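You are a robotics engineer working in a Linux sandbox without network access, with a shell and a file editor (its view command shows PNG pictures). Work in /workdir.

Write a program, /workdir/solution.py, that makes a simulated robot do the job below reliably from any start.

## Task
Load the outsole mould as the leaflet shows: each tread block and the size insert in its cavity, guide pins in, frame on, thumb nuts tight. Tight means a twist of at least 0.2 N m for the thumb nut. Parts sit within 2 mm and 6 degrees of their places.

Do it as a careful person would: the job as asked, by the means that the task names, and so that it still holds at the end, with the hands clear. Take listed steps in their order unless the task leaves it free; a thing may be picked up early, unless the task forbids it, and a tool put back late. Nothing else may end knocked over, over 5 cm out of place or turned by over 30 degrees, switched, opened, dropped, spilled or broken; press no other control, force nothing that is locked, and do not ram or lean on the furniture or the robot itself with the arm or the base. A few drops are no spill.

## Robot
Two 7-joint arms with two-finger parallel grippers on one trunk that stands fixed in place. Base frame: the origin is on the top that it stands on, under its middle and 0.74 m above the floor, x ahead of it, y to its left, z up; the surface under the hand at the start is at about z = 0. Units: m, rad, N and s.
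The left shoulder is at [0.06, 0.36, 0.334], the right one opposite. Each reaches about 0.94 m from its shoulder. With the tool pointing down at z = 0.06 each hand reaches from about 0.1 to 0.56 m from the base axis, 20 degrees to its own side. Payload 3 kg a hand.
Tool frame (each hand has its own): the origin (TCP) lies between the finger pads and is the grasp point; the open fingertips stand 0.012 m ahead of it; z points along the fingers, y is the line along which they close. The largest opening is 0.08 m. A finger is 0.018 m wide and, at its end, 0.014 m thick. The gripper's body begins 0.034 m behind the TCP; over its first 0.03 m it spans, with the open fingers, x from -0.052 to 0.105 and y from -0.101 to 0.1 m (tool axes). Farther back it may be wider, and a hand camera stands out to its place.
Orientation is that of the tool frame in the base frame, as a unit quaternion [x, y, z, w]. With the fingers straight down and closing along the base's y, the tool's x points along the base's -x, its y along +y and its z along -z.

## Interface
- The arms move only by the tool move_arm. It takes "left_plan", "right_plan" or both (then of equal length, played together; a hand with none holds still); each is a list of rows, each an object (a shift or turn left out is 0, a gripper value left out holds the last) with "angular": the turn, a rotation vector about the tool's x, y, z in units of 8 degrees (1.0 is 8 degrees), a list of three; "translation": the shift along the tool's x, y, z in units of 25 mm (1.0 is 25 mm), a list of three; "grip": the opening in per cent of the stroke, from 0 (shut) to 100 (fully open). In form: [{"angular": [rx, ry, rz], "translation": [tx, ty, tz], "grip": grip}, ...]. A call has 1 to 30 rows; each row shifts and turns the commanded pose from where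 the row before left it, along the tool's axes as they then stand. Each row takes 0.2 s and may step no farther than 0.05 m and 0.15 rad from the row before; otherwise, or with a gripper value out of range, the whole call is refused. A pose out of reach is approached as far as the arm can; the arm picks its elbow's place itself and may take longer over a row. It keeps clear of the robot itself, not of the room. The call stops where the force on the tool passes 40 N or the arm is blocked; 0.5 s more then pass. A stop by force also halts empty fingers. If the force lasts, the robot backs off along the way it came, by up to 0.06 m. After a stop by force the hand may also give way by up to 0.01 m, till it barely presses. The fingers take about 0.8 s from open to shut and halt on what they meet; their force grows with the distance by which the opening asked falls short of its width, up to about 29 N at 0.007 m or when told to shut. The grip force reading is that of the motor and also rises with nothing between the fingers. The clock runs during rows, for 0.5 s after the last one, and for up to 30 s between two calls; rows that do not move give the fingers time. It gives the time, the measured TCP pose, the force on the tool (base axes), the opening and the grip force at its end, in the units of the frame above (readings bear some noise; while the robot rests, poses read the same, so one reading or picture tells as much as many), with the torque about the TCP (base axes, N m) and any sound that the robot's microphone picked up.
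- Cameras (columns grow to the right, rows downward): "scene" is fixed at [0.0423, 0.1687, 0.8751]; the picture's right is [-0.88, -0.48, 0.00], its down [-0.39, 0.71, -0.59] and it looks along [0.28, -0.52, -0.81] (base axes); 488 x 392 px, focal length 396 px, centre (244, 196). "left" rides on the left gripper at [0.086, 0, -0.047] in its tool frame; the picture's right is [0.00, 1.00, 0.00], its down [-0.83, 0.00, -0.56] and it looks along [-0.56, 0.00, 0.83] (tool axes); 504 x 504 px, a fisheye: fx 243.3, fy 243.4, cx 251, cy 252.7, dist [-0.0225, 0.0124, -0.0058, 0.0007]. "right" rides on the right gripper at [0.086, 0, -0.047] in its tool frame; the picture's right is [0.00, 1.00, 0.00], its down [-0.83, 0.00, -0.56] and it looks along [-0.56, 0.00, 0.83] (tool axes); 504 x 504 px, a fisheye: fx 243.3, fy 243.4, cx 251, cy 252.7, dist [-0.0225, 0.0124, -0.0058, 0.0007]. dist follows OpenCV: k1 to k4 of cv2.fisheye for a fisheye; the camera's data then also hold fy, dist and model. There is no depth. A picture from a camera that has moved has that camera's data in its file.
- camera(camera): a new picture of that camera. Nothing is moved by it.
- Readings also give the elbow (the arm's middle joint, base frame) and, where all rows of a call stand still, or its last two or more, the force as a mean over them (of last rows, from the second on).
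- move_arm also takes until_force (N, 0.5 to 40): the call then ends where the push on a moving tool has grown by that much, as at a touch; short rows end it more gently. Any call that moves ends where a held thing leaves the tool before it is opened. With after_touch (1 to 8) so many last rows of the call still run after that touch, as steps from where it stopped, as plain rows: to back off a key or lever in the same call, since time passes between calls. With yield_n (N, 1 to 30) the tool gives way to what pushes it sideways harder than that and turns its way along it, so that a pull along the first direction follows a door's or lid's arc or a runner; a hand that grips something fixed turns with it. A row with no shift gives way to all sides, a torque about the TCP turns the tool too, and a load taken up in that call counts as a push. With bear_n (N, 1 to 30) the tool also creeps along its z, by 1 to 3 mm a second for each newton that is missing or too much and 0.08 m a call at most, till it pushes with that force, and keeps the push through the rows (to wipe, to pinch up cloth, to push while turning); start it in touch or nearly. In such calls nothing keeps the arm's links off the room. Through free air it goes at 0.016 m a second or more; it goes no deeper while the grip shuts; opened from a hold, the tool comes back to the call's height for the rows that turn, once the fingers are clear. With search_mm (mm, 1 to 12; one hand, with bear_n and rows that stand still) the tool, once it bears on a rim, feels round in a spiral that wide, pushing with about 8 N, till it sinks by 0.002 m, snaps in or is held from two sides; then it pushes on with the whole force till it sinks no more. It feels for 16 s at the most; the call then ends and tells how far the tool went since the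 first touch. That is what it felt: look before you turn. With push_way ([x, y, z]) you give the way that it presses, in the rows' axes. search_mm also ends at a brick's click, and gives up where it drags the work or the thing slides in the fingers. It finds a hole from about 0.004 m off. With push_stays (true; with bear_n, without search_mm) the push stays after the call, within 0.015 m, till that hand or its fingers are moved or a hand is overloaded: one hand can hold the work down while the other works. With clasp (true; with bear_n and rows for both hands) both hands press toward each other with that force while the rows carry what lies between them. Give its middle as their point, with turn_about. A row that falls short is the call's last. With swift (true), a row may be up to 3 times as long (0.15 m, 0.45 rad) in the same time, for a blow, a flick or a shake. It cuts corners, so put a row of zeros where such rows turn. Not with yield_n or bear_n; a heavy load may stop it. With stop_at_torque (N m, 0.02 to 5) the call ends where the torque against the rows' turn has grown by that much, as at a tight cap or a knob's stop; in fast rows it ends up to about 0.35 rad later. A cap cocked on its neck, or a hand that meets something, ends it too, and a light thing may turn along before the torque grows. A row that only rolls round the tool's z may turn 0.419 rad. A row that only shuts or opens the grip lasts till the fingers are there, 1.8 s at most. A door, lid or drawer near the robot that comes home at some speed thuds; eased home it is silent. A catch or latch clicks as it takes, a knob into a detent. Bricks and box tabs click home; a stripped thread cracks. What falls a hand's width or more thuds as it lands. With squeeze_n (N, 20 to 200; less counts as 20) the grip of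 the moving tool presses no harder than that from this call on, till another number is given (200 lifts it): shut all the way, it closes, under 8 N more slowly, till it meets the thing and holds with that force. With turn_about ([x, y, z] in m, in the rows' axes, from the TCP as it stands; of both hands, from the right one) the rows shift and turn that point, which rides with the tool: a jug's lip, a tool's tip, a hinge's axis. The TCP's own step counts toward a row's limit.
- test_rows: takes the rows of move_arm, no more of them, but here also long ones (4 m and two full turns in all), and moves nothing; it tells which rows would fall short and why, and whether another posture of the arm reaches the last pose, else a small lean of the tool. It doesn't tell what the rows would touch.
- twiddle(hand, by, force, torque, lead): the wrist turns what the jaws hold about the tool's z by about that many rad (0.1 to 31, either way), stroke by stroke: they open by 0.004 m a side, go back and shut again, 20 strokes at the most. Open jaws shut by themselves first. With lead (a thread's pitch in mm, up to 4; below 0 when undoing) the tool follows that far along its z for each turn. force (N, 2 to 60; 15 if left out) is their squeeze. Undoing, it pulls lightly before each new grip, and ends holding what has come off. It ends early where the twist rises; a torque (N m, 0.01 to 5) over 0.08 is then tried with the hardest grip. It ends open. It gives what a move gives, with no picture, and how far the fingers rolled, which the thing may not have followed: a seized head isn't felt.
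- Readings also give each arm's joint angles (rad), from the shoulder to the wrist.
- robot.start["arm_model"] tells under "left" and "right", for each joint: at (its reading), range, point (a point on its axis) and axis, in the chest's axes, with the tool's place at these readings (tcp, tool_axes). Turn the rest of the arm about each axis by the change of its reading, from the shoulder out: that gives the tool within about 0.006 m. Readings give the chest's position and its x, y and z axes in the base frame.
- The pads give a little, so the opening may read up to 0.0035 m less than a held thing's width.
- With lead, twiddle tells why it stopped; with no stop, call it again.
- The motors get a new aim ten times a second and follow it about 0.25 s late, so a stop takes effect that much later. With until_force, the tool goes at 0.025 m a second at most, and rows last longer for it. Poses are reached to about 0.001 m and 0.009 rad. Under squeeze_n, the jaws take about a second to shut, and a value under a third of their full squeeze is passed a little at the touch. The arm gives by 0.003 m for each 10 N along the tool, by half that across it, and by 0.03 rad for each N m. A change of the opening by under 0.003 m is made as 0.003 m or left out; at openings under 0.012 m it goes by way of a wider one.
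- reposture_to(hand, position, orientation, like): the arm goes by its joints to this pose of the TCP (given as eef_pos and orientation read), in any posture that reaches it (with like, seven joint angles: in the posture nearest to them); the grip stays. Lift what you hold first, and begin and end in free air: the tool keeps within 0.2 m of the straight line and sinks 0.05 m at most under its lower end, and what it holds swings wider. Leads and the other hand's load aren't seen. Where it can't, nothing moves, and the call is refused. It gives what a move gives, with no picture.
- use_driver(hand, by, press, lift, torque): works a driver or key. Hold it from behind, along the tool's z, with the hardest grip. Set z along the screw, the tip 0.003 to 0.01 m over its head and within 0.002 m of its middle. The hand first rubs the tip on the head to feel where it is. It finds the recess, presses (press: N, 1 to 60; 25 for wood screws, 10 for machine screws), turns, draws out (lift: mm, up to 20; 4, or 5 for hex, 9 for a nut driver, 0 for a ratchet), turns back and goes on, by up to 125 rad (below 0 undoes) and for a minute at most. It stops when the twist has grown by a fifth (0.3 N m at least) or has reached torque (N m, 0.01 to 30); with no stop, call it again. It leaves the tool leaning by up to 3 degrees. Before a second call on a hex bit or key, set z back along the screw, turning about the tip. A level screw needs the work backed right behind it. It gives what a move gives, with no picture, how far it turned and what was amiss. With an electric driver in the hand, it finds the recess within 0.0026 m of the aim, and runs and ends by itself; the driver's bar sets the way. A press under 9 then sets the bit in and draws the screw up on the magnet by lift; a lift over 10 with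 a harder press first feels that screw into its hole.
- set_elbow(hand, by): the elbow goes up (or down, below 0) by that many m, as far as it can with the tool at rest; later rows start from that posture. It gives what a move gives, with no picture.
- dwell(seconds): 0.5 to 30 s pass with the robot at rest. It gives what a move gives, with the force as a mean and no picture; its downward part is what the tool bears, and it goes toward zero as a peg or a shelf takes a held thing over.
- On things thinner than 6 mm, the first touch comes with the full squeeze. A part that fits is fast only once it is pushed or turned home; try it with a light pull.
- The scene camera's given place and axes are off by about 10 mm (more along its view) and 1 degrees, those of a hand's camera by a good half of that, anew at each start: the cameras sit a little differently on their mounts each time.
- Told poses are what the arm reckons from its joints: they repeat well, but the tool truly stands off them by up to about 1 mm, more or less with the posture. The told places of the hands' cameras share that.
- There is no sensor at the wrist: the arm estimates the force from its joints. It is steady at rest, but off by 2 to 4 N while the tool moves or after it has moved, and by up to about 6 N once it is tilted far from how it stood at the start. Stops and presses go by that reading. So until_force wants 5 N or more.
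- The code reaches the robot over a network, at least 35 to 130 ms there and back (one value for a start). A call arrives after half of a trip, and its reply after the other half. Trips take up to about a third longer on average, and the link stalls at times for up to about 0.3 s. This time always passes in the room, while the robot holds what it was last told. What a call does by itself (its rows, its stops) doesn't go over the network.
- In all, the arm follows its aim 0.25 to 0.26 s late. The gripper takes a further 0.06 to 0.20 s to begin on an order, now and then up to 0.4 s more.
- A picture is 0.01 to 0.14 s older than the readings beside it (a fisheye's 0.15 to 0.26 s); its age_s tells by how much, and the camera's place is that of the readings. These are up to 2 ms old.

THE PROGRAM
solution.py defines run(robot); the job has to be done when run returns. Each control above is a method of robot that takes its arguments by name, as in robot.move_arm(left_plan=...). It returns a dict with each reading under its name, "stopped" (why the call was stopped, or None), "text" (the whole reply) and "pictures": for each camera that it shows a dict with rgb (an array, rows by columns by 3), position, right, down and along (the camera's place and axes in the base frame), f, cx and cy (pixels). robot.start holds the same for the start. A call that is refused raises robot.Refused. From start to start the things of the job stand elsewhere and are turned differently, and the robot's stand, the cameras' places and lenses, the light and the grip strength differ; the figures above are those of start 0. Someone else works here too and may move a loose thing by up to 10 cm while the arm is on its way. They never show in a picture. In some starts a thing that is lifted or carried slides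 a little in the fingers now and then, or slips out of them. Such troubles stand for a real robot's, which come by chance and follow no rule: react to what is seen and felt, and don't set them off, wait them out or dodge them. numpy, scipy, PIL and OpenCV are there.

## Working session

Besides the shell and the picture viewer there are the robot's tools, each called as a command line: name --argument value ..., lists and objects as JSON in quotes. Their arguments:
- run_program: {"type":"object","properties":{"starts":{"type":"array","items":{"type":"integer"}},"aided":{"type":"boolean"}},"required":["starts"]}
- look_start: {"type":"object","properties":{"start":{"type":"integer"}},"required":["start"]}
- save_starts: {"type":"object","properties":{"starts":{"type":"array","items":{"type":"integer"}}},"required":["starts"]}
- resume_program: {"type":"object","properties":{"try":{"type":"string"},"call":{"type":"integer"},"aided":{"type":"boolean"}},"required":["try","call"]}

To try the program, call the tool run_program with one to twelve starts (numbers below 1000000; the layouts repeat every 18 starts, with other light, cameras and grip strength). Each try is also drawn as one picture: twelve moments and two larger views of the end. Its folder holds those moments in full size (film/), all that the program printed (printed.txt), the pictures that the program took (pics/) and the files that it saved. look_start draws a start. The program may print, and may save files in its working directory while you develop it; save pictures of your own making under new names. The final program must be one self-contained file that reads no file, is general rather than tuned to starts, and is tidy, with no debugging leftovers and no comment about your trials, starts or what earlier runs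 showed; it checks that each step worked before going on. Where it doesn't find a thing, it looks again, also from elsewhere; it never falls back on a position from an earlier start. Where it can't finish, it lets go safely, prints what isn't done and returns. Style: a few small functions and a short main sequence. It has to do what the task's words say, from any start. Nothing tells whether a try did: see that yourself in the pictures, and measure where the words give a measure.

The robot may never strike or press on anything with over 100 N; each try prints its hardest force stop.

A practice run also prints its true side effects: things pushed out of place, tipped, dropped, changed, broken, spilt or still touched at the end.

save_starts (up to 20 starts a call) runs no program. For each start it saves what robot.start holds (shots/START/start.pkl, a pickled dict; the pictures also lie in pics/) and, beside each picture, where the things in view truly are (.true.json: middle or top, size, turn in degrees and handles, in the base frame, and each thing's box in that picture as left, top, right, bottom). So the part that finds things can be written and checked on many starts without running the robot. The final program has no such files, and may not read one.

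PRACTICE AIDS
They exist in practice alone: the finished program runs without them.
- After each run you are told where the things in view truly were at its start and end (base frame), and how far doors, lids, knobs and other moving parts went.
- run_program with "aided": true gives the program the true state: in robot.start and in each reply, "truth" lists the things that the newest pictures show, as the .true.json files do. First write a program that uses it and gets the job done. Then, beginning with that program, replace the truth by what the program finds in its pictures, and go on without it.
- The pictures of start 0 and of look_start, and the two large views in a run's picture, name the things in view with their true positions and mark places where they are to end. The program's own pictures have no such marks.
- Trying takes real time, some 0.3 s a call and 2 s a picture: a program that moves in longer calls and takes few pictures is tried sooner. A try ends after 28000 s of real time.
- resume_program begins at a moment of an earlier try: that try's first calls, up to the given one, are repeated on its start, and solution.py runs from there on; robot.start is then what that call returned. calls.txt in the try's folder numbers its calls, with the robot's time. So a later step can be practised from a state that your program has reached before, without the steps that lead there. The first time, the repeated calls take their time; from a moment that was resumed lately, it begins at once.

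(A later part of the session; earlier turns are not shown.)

View /workdir/v/a.png

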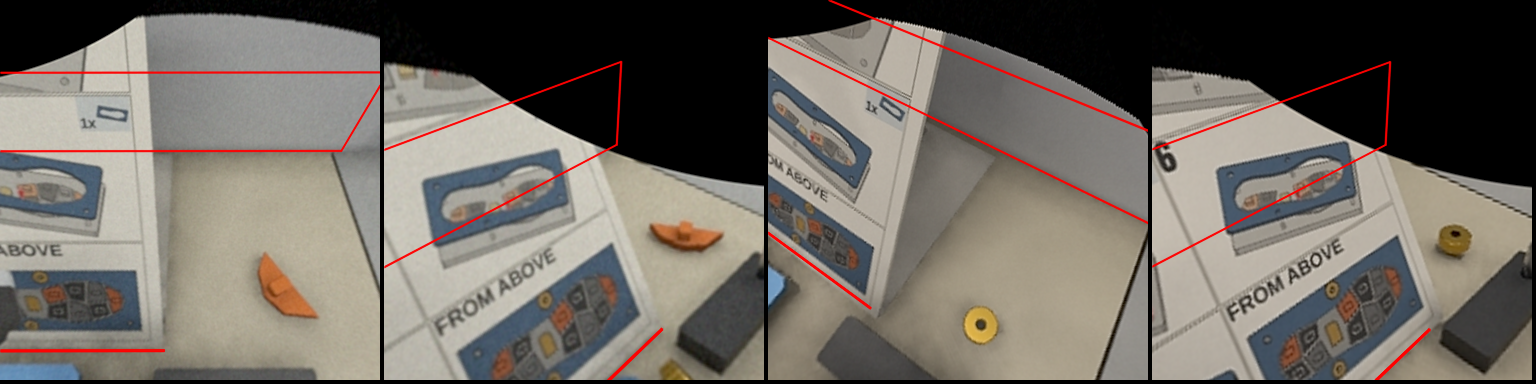

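```bash
cd /workdir; wc -l src/*; cat build.sh; cat src/a_geometry.py src/b_parts.py
```

```text
  184 src/a_geometry.py
   97 src/b_parts.py
  204 src/c_vision.py
  322 src/d_arms.py
  160 src/e_cell.py
   93 src/f_search.py
  173 src/g_handling.py
  205 src/h_moves.py
   88 src/i_frame.py
   14 src/y_debug.py
   20 src/z_main.py
 1560 total
#!/bin/bash
# build.sh [main-file]: dev build (src + recording harness);  build.sh final: the self-contained file
cd /workdir
if [ "$1" = final ]; then cat src/[a-y]_*.py src/z_main.py | grep -v '#DBG' > solution.py; exit; fi
cat src/[a-y]_*.py ${1:-src/z_main.py} > dev/main.py
cat > solution.py <<'S'
import sys
sys.path.insert(0,'/workdir/dev')
from harness import run
S
"""Load the outsole mould: size insert and tread blocks, guide pins, frame, thumb nuts."""
import copy
import itertools
from typing import NamedTuple

import cv2
import numpy as np
from scipy.ndimage import binary_fill_holes, maximum_filter
from scipy.optimize import least_squares
from scipy.sparse.csgraph import dijkstra
from scipy.spatial.transform import Rotation

MM = 0.001
X, Y, Z = np.eye(3)


class Trouble(Exception):
    """A step did not work out."""


class Slip(Trouble):
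    """What an arm held has left its fingers."""

    def __init__(self, arm):
        super().__init__(f"it slipped out of the {arm.name} hand")
        self.where = arm.tool[:3, 3]


# ---------------------------------------------------------------- geometry

def dot(a, b):
    return np.einsum("...i,...i", a, b)


def unit(v):
    return v / np.sqrt(dot(v, v) + 1e-24)[..., None]


def spin(axis, angle):
    """The rotation matrices about a unit axis for angles in rad."""
    K = np.array([[0, -axis[2], axis[1]], [axis[2], 0, -axis[0]], [-axis[1], axis[0], 0]])
    return np.eye(3) + np.multiply.outer(np.sin(angle), K) + np.multiply.outer(1 - np.cos(angle), K @ K)


def pose(R=np.eye(3), p=(0, 0, 0)):
    T = np.zeros(np.shape(R)[:-2] + (4, 4))
    T[..., :3, :3], T[..., :3, 3], T[..., 3, 3] = R, p, 1
    return T


def shift(x=0.0, y=0.0, z=0.0):
    return pose(p=(x, y, z))


def turn(axis, degrees):
    return pose(spin(axis, np.radians(degrees)))


def nudge(six):
    """The pose for a shift and a rotation vector."""
    return pose(Rotation.from_rotvec(six[3:]).as_matrix(), six[:3])


def as_six(T):
    return np.append(T[:3, 3], Rotation.from_matrix(T[:3, :3]).as_rotvec())


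def inv(T):
    return np.linalg.inv(T)


def apply(T, points):
    return points @ T[:3, :3].T + T[:3, 3]


def rotated(R, v):
    return (R @ v[..., None])[..., 0]


def apart(A, B):
    """Distance (m) and angle (degrees) between two poses."""
    six = as_six(inv(A) @ B)
    return np.linalg.norm(six[:3]), np.degrees(np.linalg.norm(six[3:]))


def heading(T):
    return np.degrees(np.arctan2(T[1, 0], T[0, 0]))


def slant(T):
    return np.degrees(np.arccos(np.clip(T[2, 2], -1, 1)))


def circle(radius, centre=(0, 0), corners=24):
    a = np.linspace(0, 2 * np.pi, corners, endpoint=False)
    return np.column_stack([np.cos(a), np.sin(a)]) * radius + centre


def oblong(length, width, centre=(0, 0), bevel=0.0):
    x, y = length / 2, width / 2
    half = [(x, bevel - y), (x, y - bevel), (x - bevel, y), (bevel - x, y)] if bevel else [(x, -y), (x, y)]
    return np.vstack([half, np.negative(half)]) + centre


def side_normals(outline):
    side = unit(np.roll(outline, -1, 0) - outline)
    return np.column_stack([side[:, 1], -side[:, 0]])


def inset(outline, by):
    after = side_normals(outline)
    before = np.roll(after, 1, 0)
    return outline - by * (before + after) / (1 + dot(before, after))[:, None]


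def crosses(pieces, starts, ends):
    """Which of the segments pass through one of the convex pieces (outward normals and their offsets)."""
    hit = np.zeros(len(starts), bool)
    for normals, offsets in pieces:
        rate = (ends - starts) @ normals.T + 1e-12
        at = (offsets - starts @ normals.T) / rate
        hit |= np.where(rate < 0, at, 0).max(1).clip(0) < np.where(rate > 0, at, 1).min(1).clip(None, 1)
    return hit


def piece_gaps(pieces, balls):
    """For each convex piece, how far the balls (x, y, z, radius) keep from it at least."""
    return np.array([((balls[:, :3] @ normals.T - offsets).max(1) - balls[:, 3]).min() for normals, offsets in pieces])


def raised(outline, z):
    return np.pad(outline, ((0, 0), (0, 1)), constant_values=z)


def layers(outline, low, high, foot=(0, 0), crown=(0, 0)):
    """The rings of an upright convex piece, with chamfers (width, height) at its foot and crown."""
    profile = [(foot[0], low), (0, low + foot[1]), (0, high - crown[1]), (crown[0], high)]
    return np.array([raised(inset(outline, by), z) for by, z in dict.fromkeys(profile)])


class Solid:
    """Convex pieces (stacks of rings) and rims (outline, height, facing), in mm, with points along their edges."""

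    def __init__(self, stacks, rims=(), spacing=1.5):
        self.pieces, self.boxes, edges = [], [], []
        for rings in stacks:
            onward = np.roll(rings, -1, 1)
            sides = unit(np.cross((onward - rings)[:-1], np.diff(rings, axis=0)))
            faces = np.concatenate([[0 * rings[0] - Z], sides, [0 * rings[0] + Z]])
            edges += zip(*(a.reshape(-1, 3) for a in (rings, onward, faces[:-1], faces[1:])))
            edges += zip(*(a.reshape(-1, 3) for a in (rings[:-1], rings[1:], sides, np.roll(sides, 1, 1))))
            low, high = rings.min((0, 1)) * MM, rings.max((0, 1)) * MM
            self.pieces.append((np.vstack([*sides, Z, -Z]), np.append(dot(sides, rings[:-1]) * MM, [high[2], -low[2]])))
            self.boxes.append((shift(*(low + high) / 2), (high - low) / 2))
        for outline, z, facing in rims:
            ring = raised(outline, z)
            edges += [(a, b, facing * Z, facing * Z) for a, b in zip(ring, np.roll(ring, -1, 0))]
        samples = []
        for a, b, face, other in edges:
            count = max(1, int(np.linalg.norm(b - a) / spacing) - 1)
            samples += [((a + (b - a) * (i + 1) / (count + 1)) * MM, unit(b - a), face, other) for i in range(count)]
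        self.points, self.ways, self.face, self.other = np.array(samples).transpose(1, 0, 2)
        self.bend = dot(self.face, self.other)
        self.corners = np.vstack([rings.reshape(-1, 3) for rings in stacks]) * MM
        self.centre = (self.corners.min(0) + self.corners.max(0)) / 2

    def placed(self, T):
        """The convex pieces at a pose."""
        return [(normals @ T[:3, :3].T, offsets + normals @ T[:3, :3].T @ T[:3, 3]) for normals, offsets in self.pieces]

    def lowest(self, T):
        return apply(T, self.corners)[:, 2].min()

    def edges(self, eye):
        """Points on the edges that show from an eye point, and how plainly (outline 1, crease less)."""
        sight = unit(eye - self.points)
        front, back = dot(self.face, sight) > 0, dot(self.other, sight) > 0
        rim, crease = front & (self.bend > 0.9999), front & back & (self.bend < 0.75)
        keep = np.flatnonzero((front != back) | crease | rim)
        points, sight = self.points[keep], sight[keep]
        hidden = crosses(self.pieces, points + sight * 0.4 * MM + 1e-5 * (self.face + self.other)[keep], points + sight)
        backed = crosses(self.pieces, points - sight * 0.4 * MM + 1e-5 * (self.face + self.other)[keep], points - sight)
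        weight = np.where(rim[keep] | ~(backed | crease[keep]), 1.0, 0.2)
        return points[~hidden], self.ways[keep][~hidden], weight[~hidden]


# ---------------------------------------------------------------- the parts and the workplace
# The mould's frame lies on the table under its middle: x runs from heel to toe, y away from the robot.

CAVITIES = {  # in the leaflet's order: step, colour, outline (mm)
    "size insert": (2, "brass", [(-41.4, -20.4), (-18.6, -20.4), (-18.7, 8.2), (-24.9, 14.3), (-41.4, 14.4)]),
    "far heel block": (2, "orange", [(-93.3, -2.4), (-87.8, 33.3), (-107.5, 31.5), (-122.7, 19.1), (-128.0, 1.3)]),
    "far breast block": (2, "black", [(-90.2, -2.1), (-55.2, 4.3), (-48.0, 28.7), (-84.8, 33.3)]),
    "near heel block": (2, "black", [(-122.7, -20.1), (-107.5, -32.5), (-86.0, -34.3), (-93.3, -5.4), (-128.0, -1.7)]),
    "near breast block": (2, "grey", [(-82.8, -34.5), (-49.8, -33.5), (-55.3, 1.2), (-90.2, -5.2)]),
    "far waist block": (3, "orange", [(-4.8, -3.1), (32.2, 7.0), (24.9, 40.0), (-10.3, 28.9)]),
    "far ball block": (3, "black", [(35.3, 7.1), (61.8, -2.0), (70.2, 46.5), (45.3, 46.5), (27.7, 40.9)]),
    "near waist block": (3, "black", [(-12.1, -37.8), (25.7, -45.2), (32.2, 3.9), (-4.7, -6.2)]),
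    "near ball block": (3, "grey", [(28.7, -45.7), (45.0, -47.5), (67.4, -42.8), (61.7, -5.1), (35.3, 4.0)]),
    "far front block": (4, "grey", [(64.9, -2.1), (99.6, 4.2), (96.6, 39.8), (73.2, 46.1)]),
    "near front block": (4, "black", [(70.3, -41.9), (102.4, -30.0), (99.8, 1.2), (64.7, -5.3)]),
    "toe block": (4, "orange", [(105.3, -28.1), (120.8, -16.0), (128.4, 4.2), (122.7, 23.0), (99.8, 38.0)]),
}
PLATE_TOP = 20 * MM
PIN_HOLES, STUDS = [(-130, 51), (135, -50)], [(-5, 56), (-45, -56)]
PLATE = oblong(310, 140, bevel=4)
OPENING = np.array([
    (-131, 0.1), (-124.8, -21.5), (-108.2, -35), (-85.2, -36.4), (-47.5, -35.9), (-13.3, -40.1), (46.1, -49.7),
    (68.8, -45.1), (104.3, -32), (122.8, -17.7), (130.9, 4.5), (124.8, 24.7), (98.8, 41.7), (72.3, 48.9), (45.2, 49.1),
    (-12, 31), (-46.4, 31), (-86.2, 36), (-108.5, 33.9), (-124.8, 20.7)])
MOULD = Solid([layers(PLATE, 0, 20)], [(np.array(c[2]), 20, 1) for c in CAVITIES.values()]
              + [(circle(5.4, hole, 16), 20, 1) for hole in PIN_HOLES], spacing=3)
FRAME = Solid([layers(oblong(310, 140, bevel=6), 0, 8)], [(OPENING, 8, 1)]
              + [(circle(radius, hole, 16), 8, 1) for radius, holes in ((5.65, PIN_HOLES), (5.05, STUDS)) for hole in holes],
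              spacing=3)

FRAME_BULK = Solid([layers(np.array([b, a, (a[0], side), (b[0], side)]), 0, 8)
                    for a, b in zip(OPENING, np.roll(OPENING, -1, 0)) for side in [70 * np.sign(a[0] - b[0])]]
                   + [layers(oblong(25, 140, (x, 0)), 0, 8) for x in (-142.5, 142.5)], spacing=1000)
PIN_STANDS = [(-292, 223, 4), (292, 223, 4)]
FITTINGS = Solid([layers(circle(4.5, stud, 8), 20, 37) for stud in STUDS]
                 + [layers(oblong(112, 36, (x, 223)), 0, 22) for x in (-256, 256)]
                 + [layers(oblong(13, 140, (x, 166)), 0, 12) for x in (-90, 90)],
                 [(circle(5.5, stand[:2], 12), 22, 1) for stand in PIN_STANDS], spacing=3)
LEAFLET = Solid([np.array([raised(oblong(420, 193), 0), raised(oblong(420, 4, (0, 50)), 265)])], spacing=5)
NEIGHBOURS = Solid([layers(np.array([(b, c), (b, d), (a, d), (a, c)]), -100, height) for a, b, c, d, height in (
    (408, 460, -24, 114, 165), (398, 462, -182, -84, 26), (405, 458, -170, -100, 80), (470, 800, -150, 250, 140),
    (560, 1100, 240, 470, 270), (-440, -390, -72, 100, 42), (-434, -396, 60, 100, 74), (-470, -378, 135, 220, 50),
    (-800, -460, -100, 250, 110), (-1100, -520, 240, 470, 270), (-2000, 2000, 455, 1000, 2000))], spacing=1000)

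DOWN = turn(Y, 180)
MAST = [(turn(Z, yaw), (0.047, 0.0195, 0.08)) for yaw in (0, 45, 90, 135)] + [
    (shift(-0.04, 0, 0.09), (0.105, 0.026, 0.012)), (shift(-0.008, 0, 0.1) @ turn(Y, -13) @ shift(z=0.45), (0.024, 0.02, 0.45))]
TABLE, CLUTTER = (shift(z=-0.5), (2, 2, 0.5)), (shift(z=-0.45), (2, 2, 0.5))
STROKE = 0.08
BODY_MARGIN, MAST_MARGIN = 0.036, 0.006
GAMMA, DARK, FAINT = 1.6, 0.02, 0.1


class Part:
    """A loose thing: its shape, its place in the mould and where it was last seen.

    It is gripped by the section `handle`, with the fingertips above the height `floor` (all in mm)."""

    def __init__(self, name, colour, solid, place, handle, floor, bulk=None):
        self.name, self.colour, self.solid, self.bulk = name, colour, solid, bulk or solid
        self.place, self.handle, self.floor = shift(*np.multiply(place, MM)), handle * MM, floor * MM
        self.round = len(handle) > 12
        self.core = max(solid.boxes, key=lambda box: box[1].prod())[0][:3, 3]
        self.pose, self.last, self.done = None, None, False

    @property
    def middle(self):
        return apply(self.pose, self.solid.centre)

    def lose(self, near=None):
        """Forget the part's pose but for a hint of where to look."""
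        self.last = self.middle if near is None else near
        self.pose, self.done = None, False


def cavity_part(name, colour, outline):
    middle = np.mean(outline, 0)
    body, lug = inset(outline - middle, 0.4), oblong(16, 10, bevel=2)
    if colour == "brass":
        return Part(name, colour, Solid([layers(body, 0, 16, (1, 2))]), (*middle, 14), body, 8)
    return Part(name, colour, Solid([layers(body, 0, 10, (2, 3.6)), layers(lug, 10, 20)]), (*middle, 14), lug, 11)


def guide_pin(name, hole):
    shaft = circle(5, corners=16)
    return Part(name, "steel", Solid([layers(shaft, 0, 45, (1.5, 3.5), (1.5, 3.5))]), (*hole, 3.5), shaft, 24)


def thumb_nut(name, stud):
    bore, disc = circle(4.3, corners=12), circle(13.5)
    solid = Solid([layers(circle(8), 0, 7), layers(circle(13.1), 7, 18)], [(bore, 18, 1), (bore, 0, -1)])
    return Part(name, "brass", solid, (*stud, 28), disc, 7)


LOOKOUTS = [(-0.3, 0.26), (-0.26, -0.06), (0, -0.12), (0, 0.13), (0.25, -0.06), (0.3, 0.26)]
```

```bash
cd /workdir; cat src/c_vision.py
```

```text
# ---------------------------------------------------------------- pictures

NORMALS = circle(1, corners=16)[:8]


class View:
    """One picture, the camera's pose and what stands between the camera and the scene.

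    `ridges` tells for each of the NORMALS and each pixel how plainly an edge runs across that normal there."""

    def __init__(self, picture, mount=np.eye(4)):
        axes = np.column_stack([picture["right"], picture["down"], picture["along"]])
        self.told = pose(Rotation.from_matrix(axes).as_matrix(), picture["position"])
        self.pose = self.told @ mount
        self.screens = []
        self.rgb = picture["rgb"].astype(np.float32)
        self.light = (self.rgb / 255) ** GAMMA
        self.focal = np.array([picture["f"], picture.get("fy", picture["f"])])
        self.middle = np.array([picture["cx"], picture["cy"]])
        self.dist = picture.get("dist")
        tone = cv2.GaussianBlur(np.log(self.rgb + 12), (0, 0), 1.0)
        right, down = np.gradient(tone, axis=(1, 0))
        across = np.array([np.sqrt(dot(slope, slope)) for slope in (x * right + y * down for x, y in NORMALS.tolist())])
        self.ridges = np.sqrt((across - np.roll(across, 4, 0)).clip(0))

    @property
    def eye(self):
        return self.pose[:3, 3]

    def project(self, points):
        c = (points - self.eye) @ self.pose[:3, :3]
        r = np.hypot(c[..., 0], c[..., 1]) + 1e-12
        a = np.arctan2(r, c[..., 2])
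        bent = np.tan(a.clip(0, 1.5)) if self.dist is None else a * np.polyval([*self.dist[::-1], 1], a.clip(0, 1.5) ** 2)
        return self.middle + self.focal * c[..., :2] * (bent / r)[..., None]

    def sample(self, image, pixels):
        pixels = pixels.astype(np.float32)
        return cv2.remap(image, pixels[..., 0], pixels[..., 1], cv2.INTER_CUBIC)

    def shows(self, points):
        """Which points lie in the picture with nothing known in front of them."""
        pixels = self.project(points)
        seen = ((pixels > 6) & (pixels < np.array(self.rgb.shape[1::-1]) - 7)).all(-1)
        if self.dist is not None:
            seen &= np.linalg.norm(pixels - self.middle, axis=-1) < 1.04 * self.focal[0]
        seen[seen] = ~crosses(self.screens, points[seen], self.eye)
        return seen

    def behind(self, pieces, point, radius):
        """The same view, knowing of those of the pieces that may hide something round a point."""
        view = copy.copy(self)
        sight = np.column_stack([np.linspace(point, self.eye, 20), np.linspace(radius, 0.01, 20)])
        view.screens = self.screens + list(itertools.compress(pieces, piece_gaps(pieces, sight) < 0))
        return view

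    def edges(self, solid, T):
        """The solid's visible edge points, their pixels, the edges' normals in the picture and their weights."""
        points, ways, weight = solid.edges(apply(inv(T), self.eye))
        seen = self.shows(apply(T, points))
        points, ways, weight = points[seen], ways[seen], weight[seen]
        pixels = self.project(apply(T, points))
        along = unit(self.project(apply(T, points + ways * 0.1 * MM)) - pixels)
        return points, pixels, along[:, ::-1] * [1, -1], weight

    def without(self, things):
        """The same view with the edges of known things (solids and their poses) taken out of its ridges."""
        view, known = copy.copy(self), np.zeros(self.ridges.shape, np.uint8)
        for solid, T in things:
            _, pixels, normals, _ = self.edges(solid, T)
            known[(abs(normals @ NORMALS.T).argmax(1), *pixels.round().astype(int).T[::-1])] = 1
        view.ridges = self.ridges * (maximum_filter(known, (5, 7, 7), mode="wrap") == 0)
        return view

    def find_edges(self, pixels, normals, reach):
        """How far along each normal the plainest edge lies (px), and its contrast."""
        steps = np.arange(-reach - 1, reach + 1.01, 0.25)
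        line = self.sample(self.light, pixels[:, None] + steps[:, None] * normals[:, None])
        change = np.linalg.norm(line[:, 4:] - line[:, :-4], axis=-1)
        contrast = (change / (np.linalg.norm(line[:, 4:] + line[:, :-4], axis=-1) / 2 + DARK))[:, 1:-1]
        before, at, after, steps = change[:, :-2], change[:, 1:-1], change[:, 2:], steps[3:-3]
        peak = (at >= before) & (at > after)
        best = np.arange(len(at)), (peak * np.sqrt(contrast) * np.exp(-0.5 * (steps / reach) ** 2)).argmax(1)
        fine = 0.125 * (before - after)[best] / np.minimum((before - 2 * at + after)[best], -1e-9)
        return steps[best[1]] + fine.clip(-0.2, 0.2), (contrast * peak)[best]

    def meet(self, solid, T, lag, reach):
        """The solid's edge points, the picture's edges next to them, their normals, weights and sureness."""
        points, pixels, normals, weight = self.edges(solid, T)
        offset, contrast = self.find_edges(pixels + lag, normals, reach) if len(points) else np.zeros((2, 0))
        return points, pixels + lag + offset[:, None] * normals, normals, weight, (contrast / FAINT - 0.5).clip(0, 1)


def fit(solid, T, views, slack, reaches=(4, 2.5, 1.5), about=np.eye(4)):
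    """Move a solid till its edges meet those in the views; slack (mm, degrees) is its freedom in the frame `about`.

    Several views may disagree by a pixel or so. Gives the pose and the share of the edges that were met."""
    slack = np.append(np.multiply(slack, np.repeat([MM, np.pi / 180], 3)), [0.4 * (len(views) > 1)] * 2 * len(views))
    free, x, share = np.flatnonzero(slack), np.zeros(len(slack)), 0.0

    def moved(x):
        return T @ about @ nudge(x[:6]) @ inv(about)

    def misses(x):
        now = moved(x)
        return np.concatenate([dot(view.project(apply(now, points)) + lag - found, normals)
                               for view, lag, (points, found, normals, *_) in zip(views, x[6:].reshape(-1, 2), met)])

    for reach in reaches:
        met = [view.meet(solid, moved(x), lag, reach) for view, lag in zip(views, x[6:].reshape(-1, 2))]
        weights, sure = (np.concatenate([m[i] for m in met]) for i in (3, 4))
        if len(weights) < 12:
            return T, 0.0
        J = np.column_stack([(misses(x + 1e-6 * e) - misses(x)) / 1e-6 for e in np.eye(len(x))[free]])
        for _ in range(3):
            miss = misses(x)
            w = weights * sure / (1 + (miss / (0.25 * reach)) ** 2) ** 2
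            H = J.T @ (J * w[:, None]) + np.diag(slack[free] ** -2.0)
            x[free] -= np.linalg.solve(H, J.T @ (w * miss) + x[free] / slack[free] ** 2)
        share = np.average(sure * np.exp(-0.5 * (misses(x) / 0.6) ** 2), weights=weights)
    return moved(x), share


def rectify(view, frame, half, cell_size):
    """The picture laid on the plane z = 0 of a frame (rows along y), which of it shows, and the plane's points."""
    xs, ys = (np.arange(-h, h + 1e-9, cell_size) for h in half)
    grid = apply(frame, np.stack([*np.meshgrid(xs, ys), np.zeros((len(ys), len(xs)))], -1))
    return view.sample(view.rgb, view.project(grid)), view.shows(grid), grid


def patches(view, point, half):
    """The colours and middles of the part-sized patches round a point, on the level of that point."""
    size = 1.5 * MM
    flat, seen, grid = rectify(view, shift(*point), (half + 0.04, half + 0.04), size)
    red, green, blue = cv2.medianBlur(np.log(flat.clip(0) + 12), 5).transpose(2, 0, 1)
    darker = cv2.morphologyEx(red, cv2.MORPH_BLACKHAT, np.ones((35, 35)))
    warm, yellow = red - green, green - blue
    plain = (abs(warm) < 0.2) & (abs(yellow) < 0.25)
    masks = {"brass": (yellow > 0.42) & (abs(warm - 0.17) < 0.22), "orange": (yellow > 0.35) & (warm > 0.45),
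             "black": plain & (darker > 0.85), "grey": plain & (darker > 0.22) & (darker < 0.9)}
    found = []
    for colour, mask in masks.items():
        mask = cv2.morphologyEx((mask & seen).astype(np.uint8), cv2.MORPH_CLOSE, np.ones((3, 3)))
        if colour == "brass":
            mask = binary_fill_holes(mask).astype(np.uint8)
        depth = cv2.GaussianBlur(cv2.distanceTransform(mask, cv2.DIST_L2, 5), (0, 0), 1.5) * size
        peaks = (depth == cv2.dilate(depth, np.ones((15, 15)))) & (depth < 24 * MM)
        peaks &= depth > (5.5 if colour == "brass" else 8) * MM
        points, weights = grid[depth > 3 * MM], depth[depth > 3 * MM]
        for peak in grid[peaks]:
            for _ in range(3):
                near = np.linalg.norm(points - peak, axis=-1) < 0.024
                peak = np.average(points[near], 0, weights[near])
            if abs(peak - point).max() < half:
                found.append((colour, peak))
    return found


def trace(solid, T, views, shifts):
    """How well a solid's edges lie on those in the views after the best of the shifts, and its pose then."""
    scores, total = np.zeros(len(shifts)), 12.0
    for view in views:
        _, pixels, normals, weight = view.edges(solid, T)
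        lags = view.project(T[:3, 3] + shifts) - view.project(T[:3, 3])
        columns, rows = (pixels + lags[:, None] + 0.5).astype(int).transpose(2, 0, 1)
        places = np.ravel_multi_index((abs(normals @ NORMALS.T).argmax(1), rows, columns), view.ridges.shape, "clip")
        scores += view.ridges.take(places) @ weight
        total += weight.sum()
    return scores.max() / total, shift(*shifts[scores.argmax()]) @ T


def settle(part, T, views, slack=(3, 3, 0.7, 0.5, 0.5, 6), **options):
    """Fit a part with its freedom given in level axes through its middle."""
    return fit(part.solid, T, views, slack, about=inv(T) @ shift(*apply(T, part.solid.centre)), **options)


def best_fits(guesses, views, slack):
    guesses = sorted(guesses, key=lambda guess: -guess[0])[:8]
    return sorted(((*settle(part, T, views, slack)[::-1], part) for _, T, part in guesses), key=lambda f: -f[0])


def recognise(parts, point, view):
    """The upright parts that best explain the patch at a point, best first: share of the edges met, pose, part."""
    shifts = np.array([(x, y, 0) for x in range(-6, 7, 2) for y in range(-6, 7, 2)]) * MM
    return best_fits([(*trace(part.solid, shift(*point - 10 * MM * Z) @ turn(Z, yaw), [view], shifts), part)
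                      for part in parts for yaw in range(0, 360, 360 if part.round else 12)], [view], (3, 3, 0.7, 0.5, 0.5, 6))


def puzzle_out(parts, point, views):
    """Like recognise, for parts that lie anyhow with their middles near a point; needs views from several sides."""
    shifts = np.array(list(itertools.product((-4, -2, 0, 2, 4), repeat=3))) * MM
    leans = [turn(Z, yaw) @ turn(Y, lean) for lean in range(0, 181, 18)
             for yaw in np.linspace(0, 360, int(20 * np.sin(np.radians(lean))) + 1, endpoint=False)]
    return best_fits([(*trace(part.solid, shift(*point) @ lean @ turn(Z, yaw) @ shift(*-part.solid.centre), views, shifts), part)
                      for part in parts for lean in leans for yaw in range(0, 360, 360 if part.round else 20)],
                     views, (3, 3, 3, 10, 10, 10))


def meeting_point(views, points):
    """Where the views' lines of sight through the points come nearest to each other."""
    across = [np.eye(3) - np.outer(way, way) for way in (unit(p - view.eye) for view, p in zip(views, points))]
    return np.linalg.solve(sum(across) + 0.002 * np.eye(3), sum(A @ p for A, p in zip(across, points)) + 0.002 * points[0])
```

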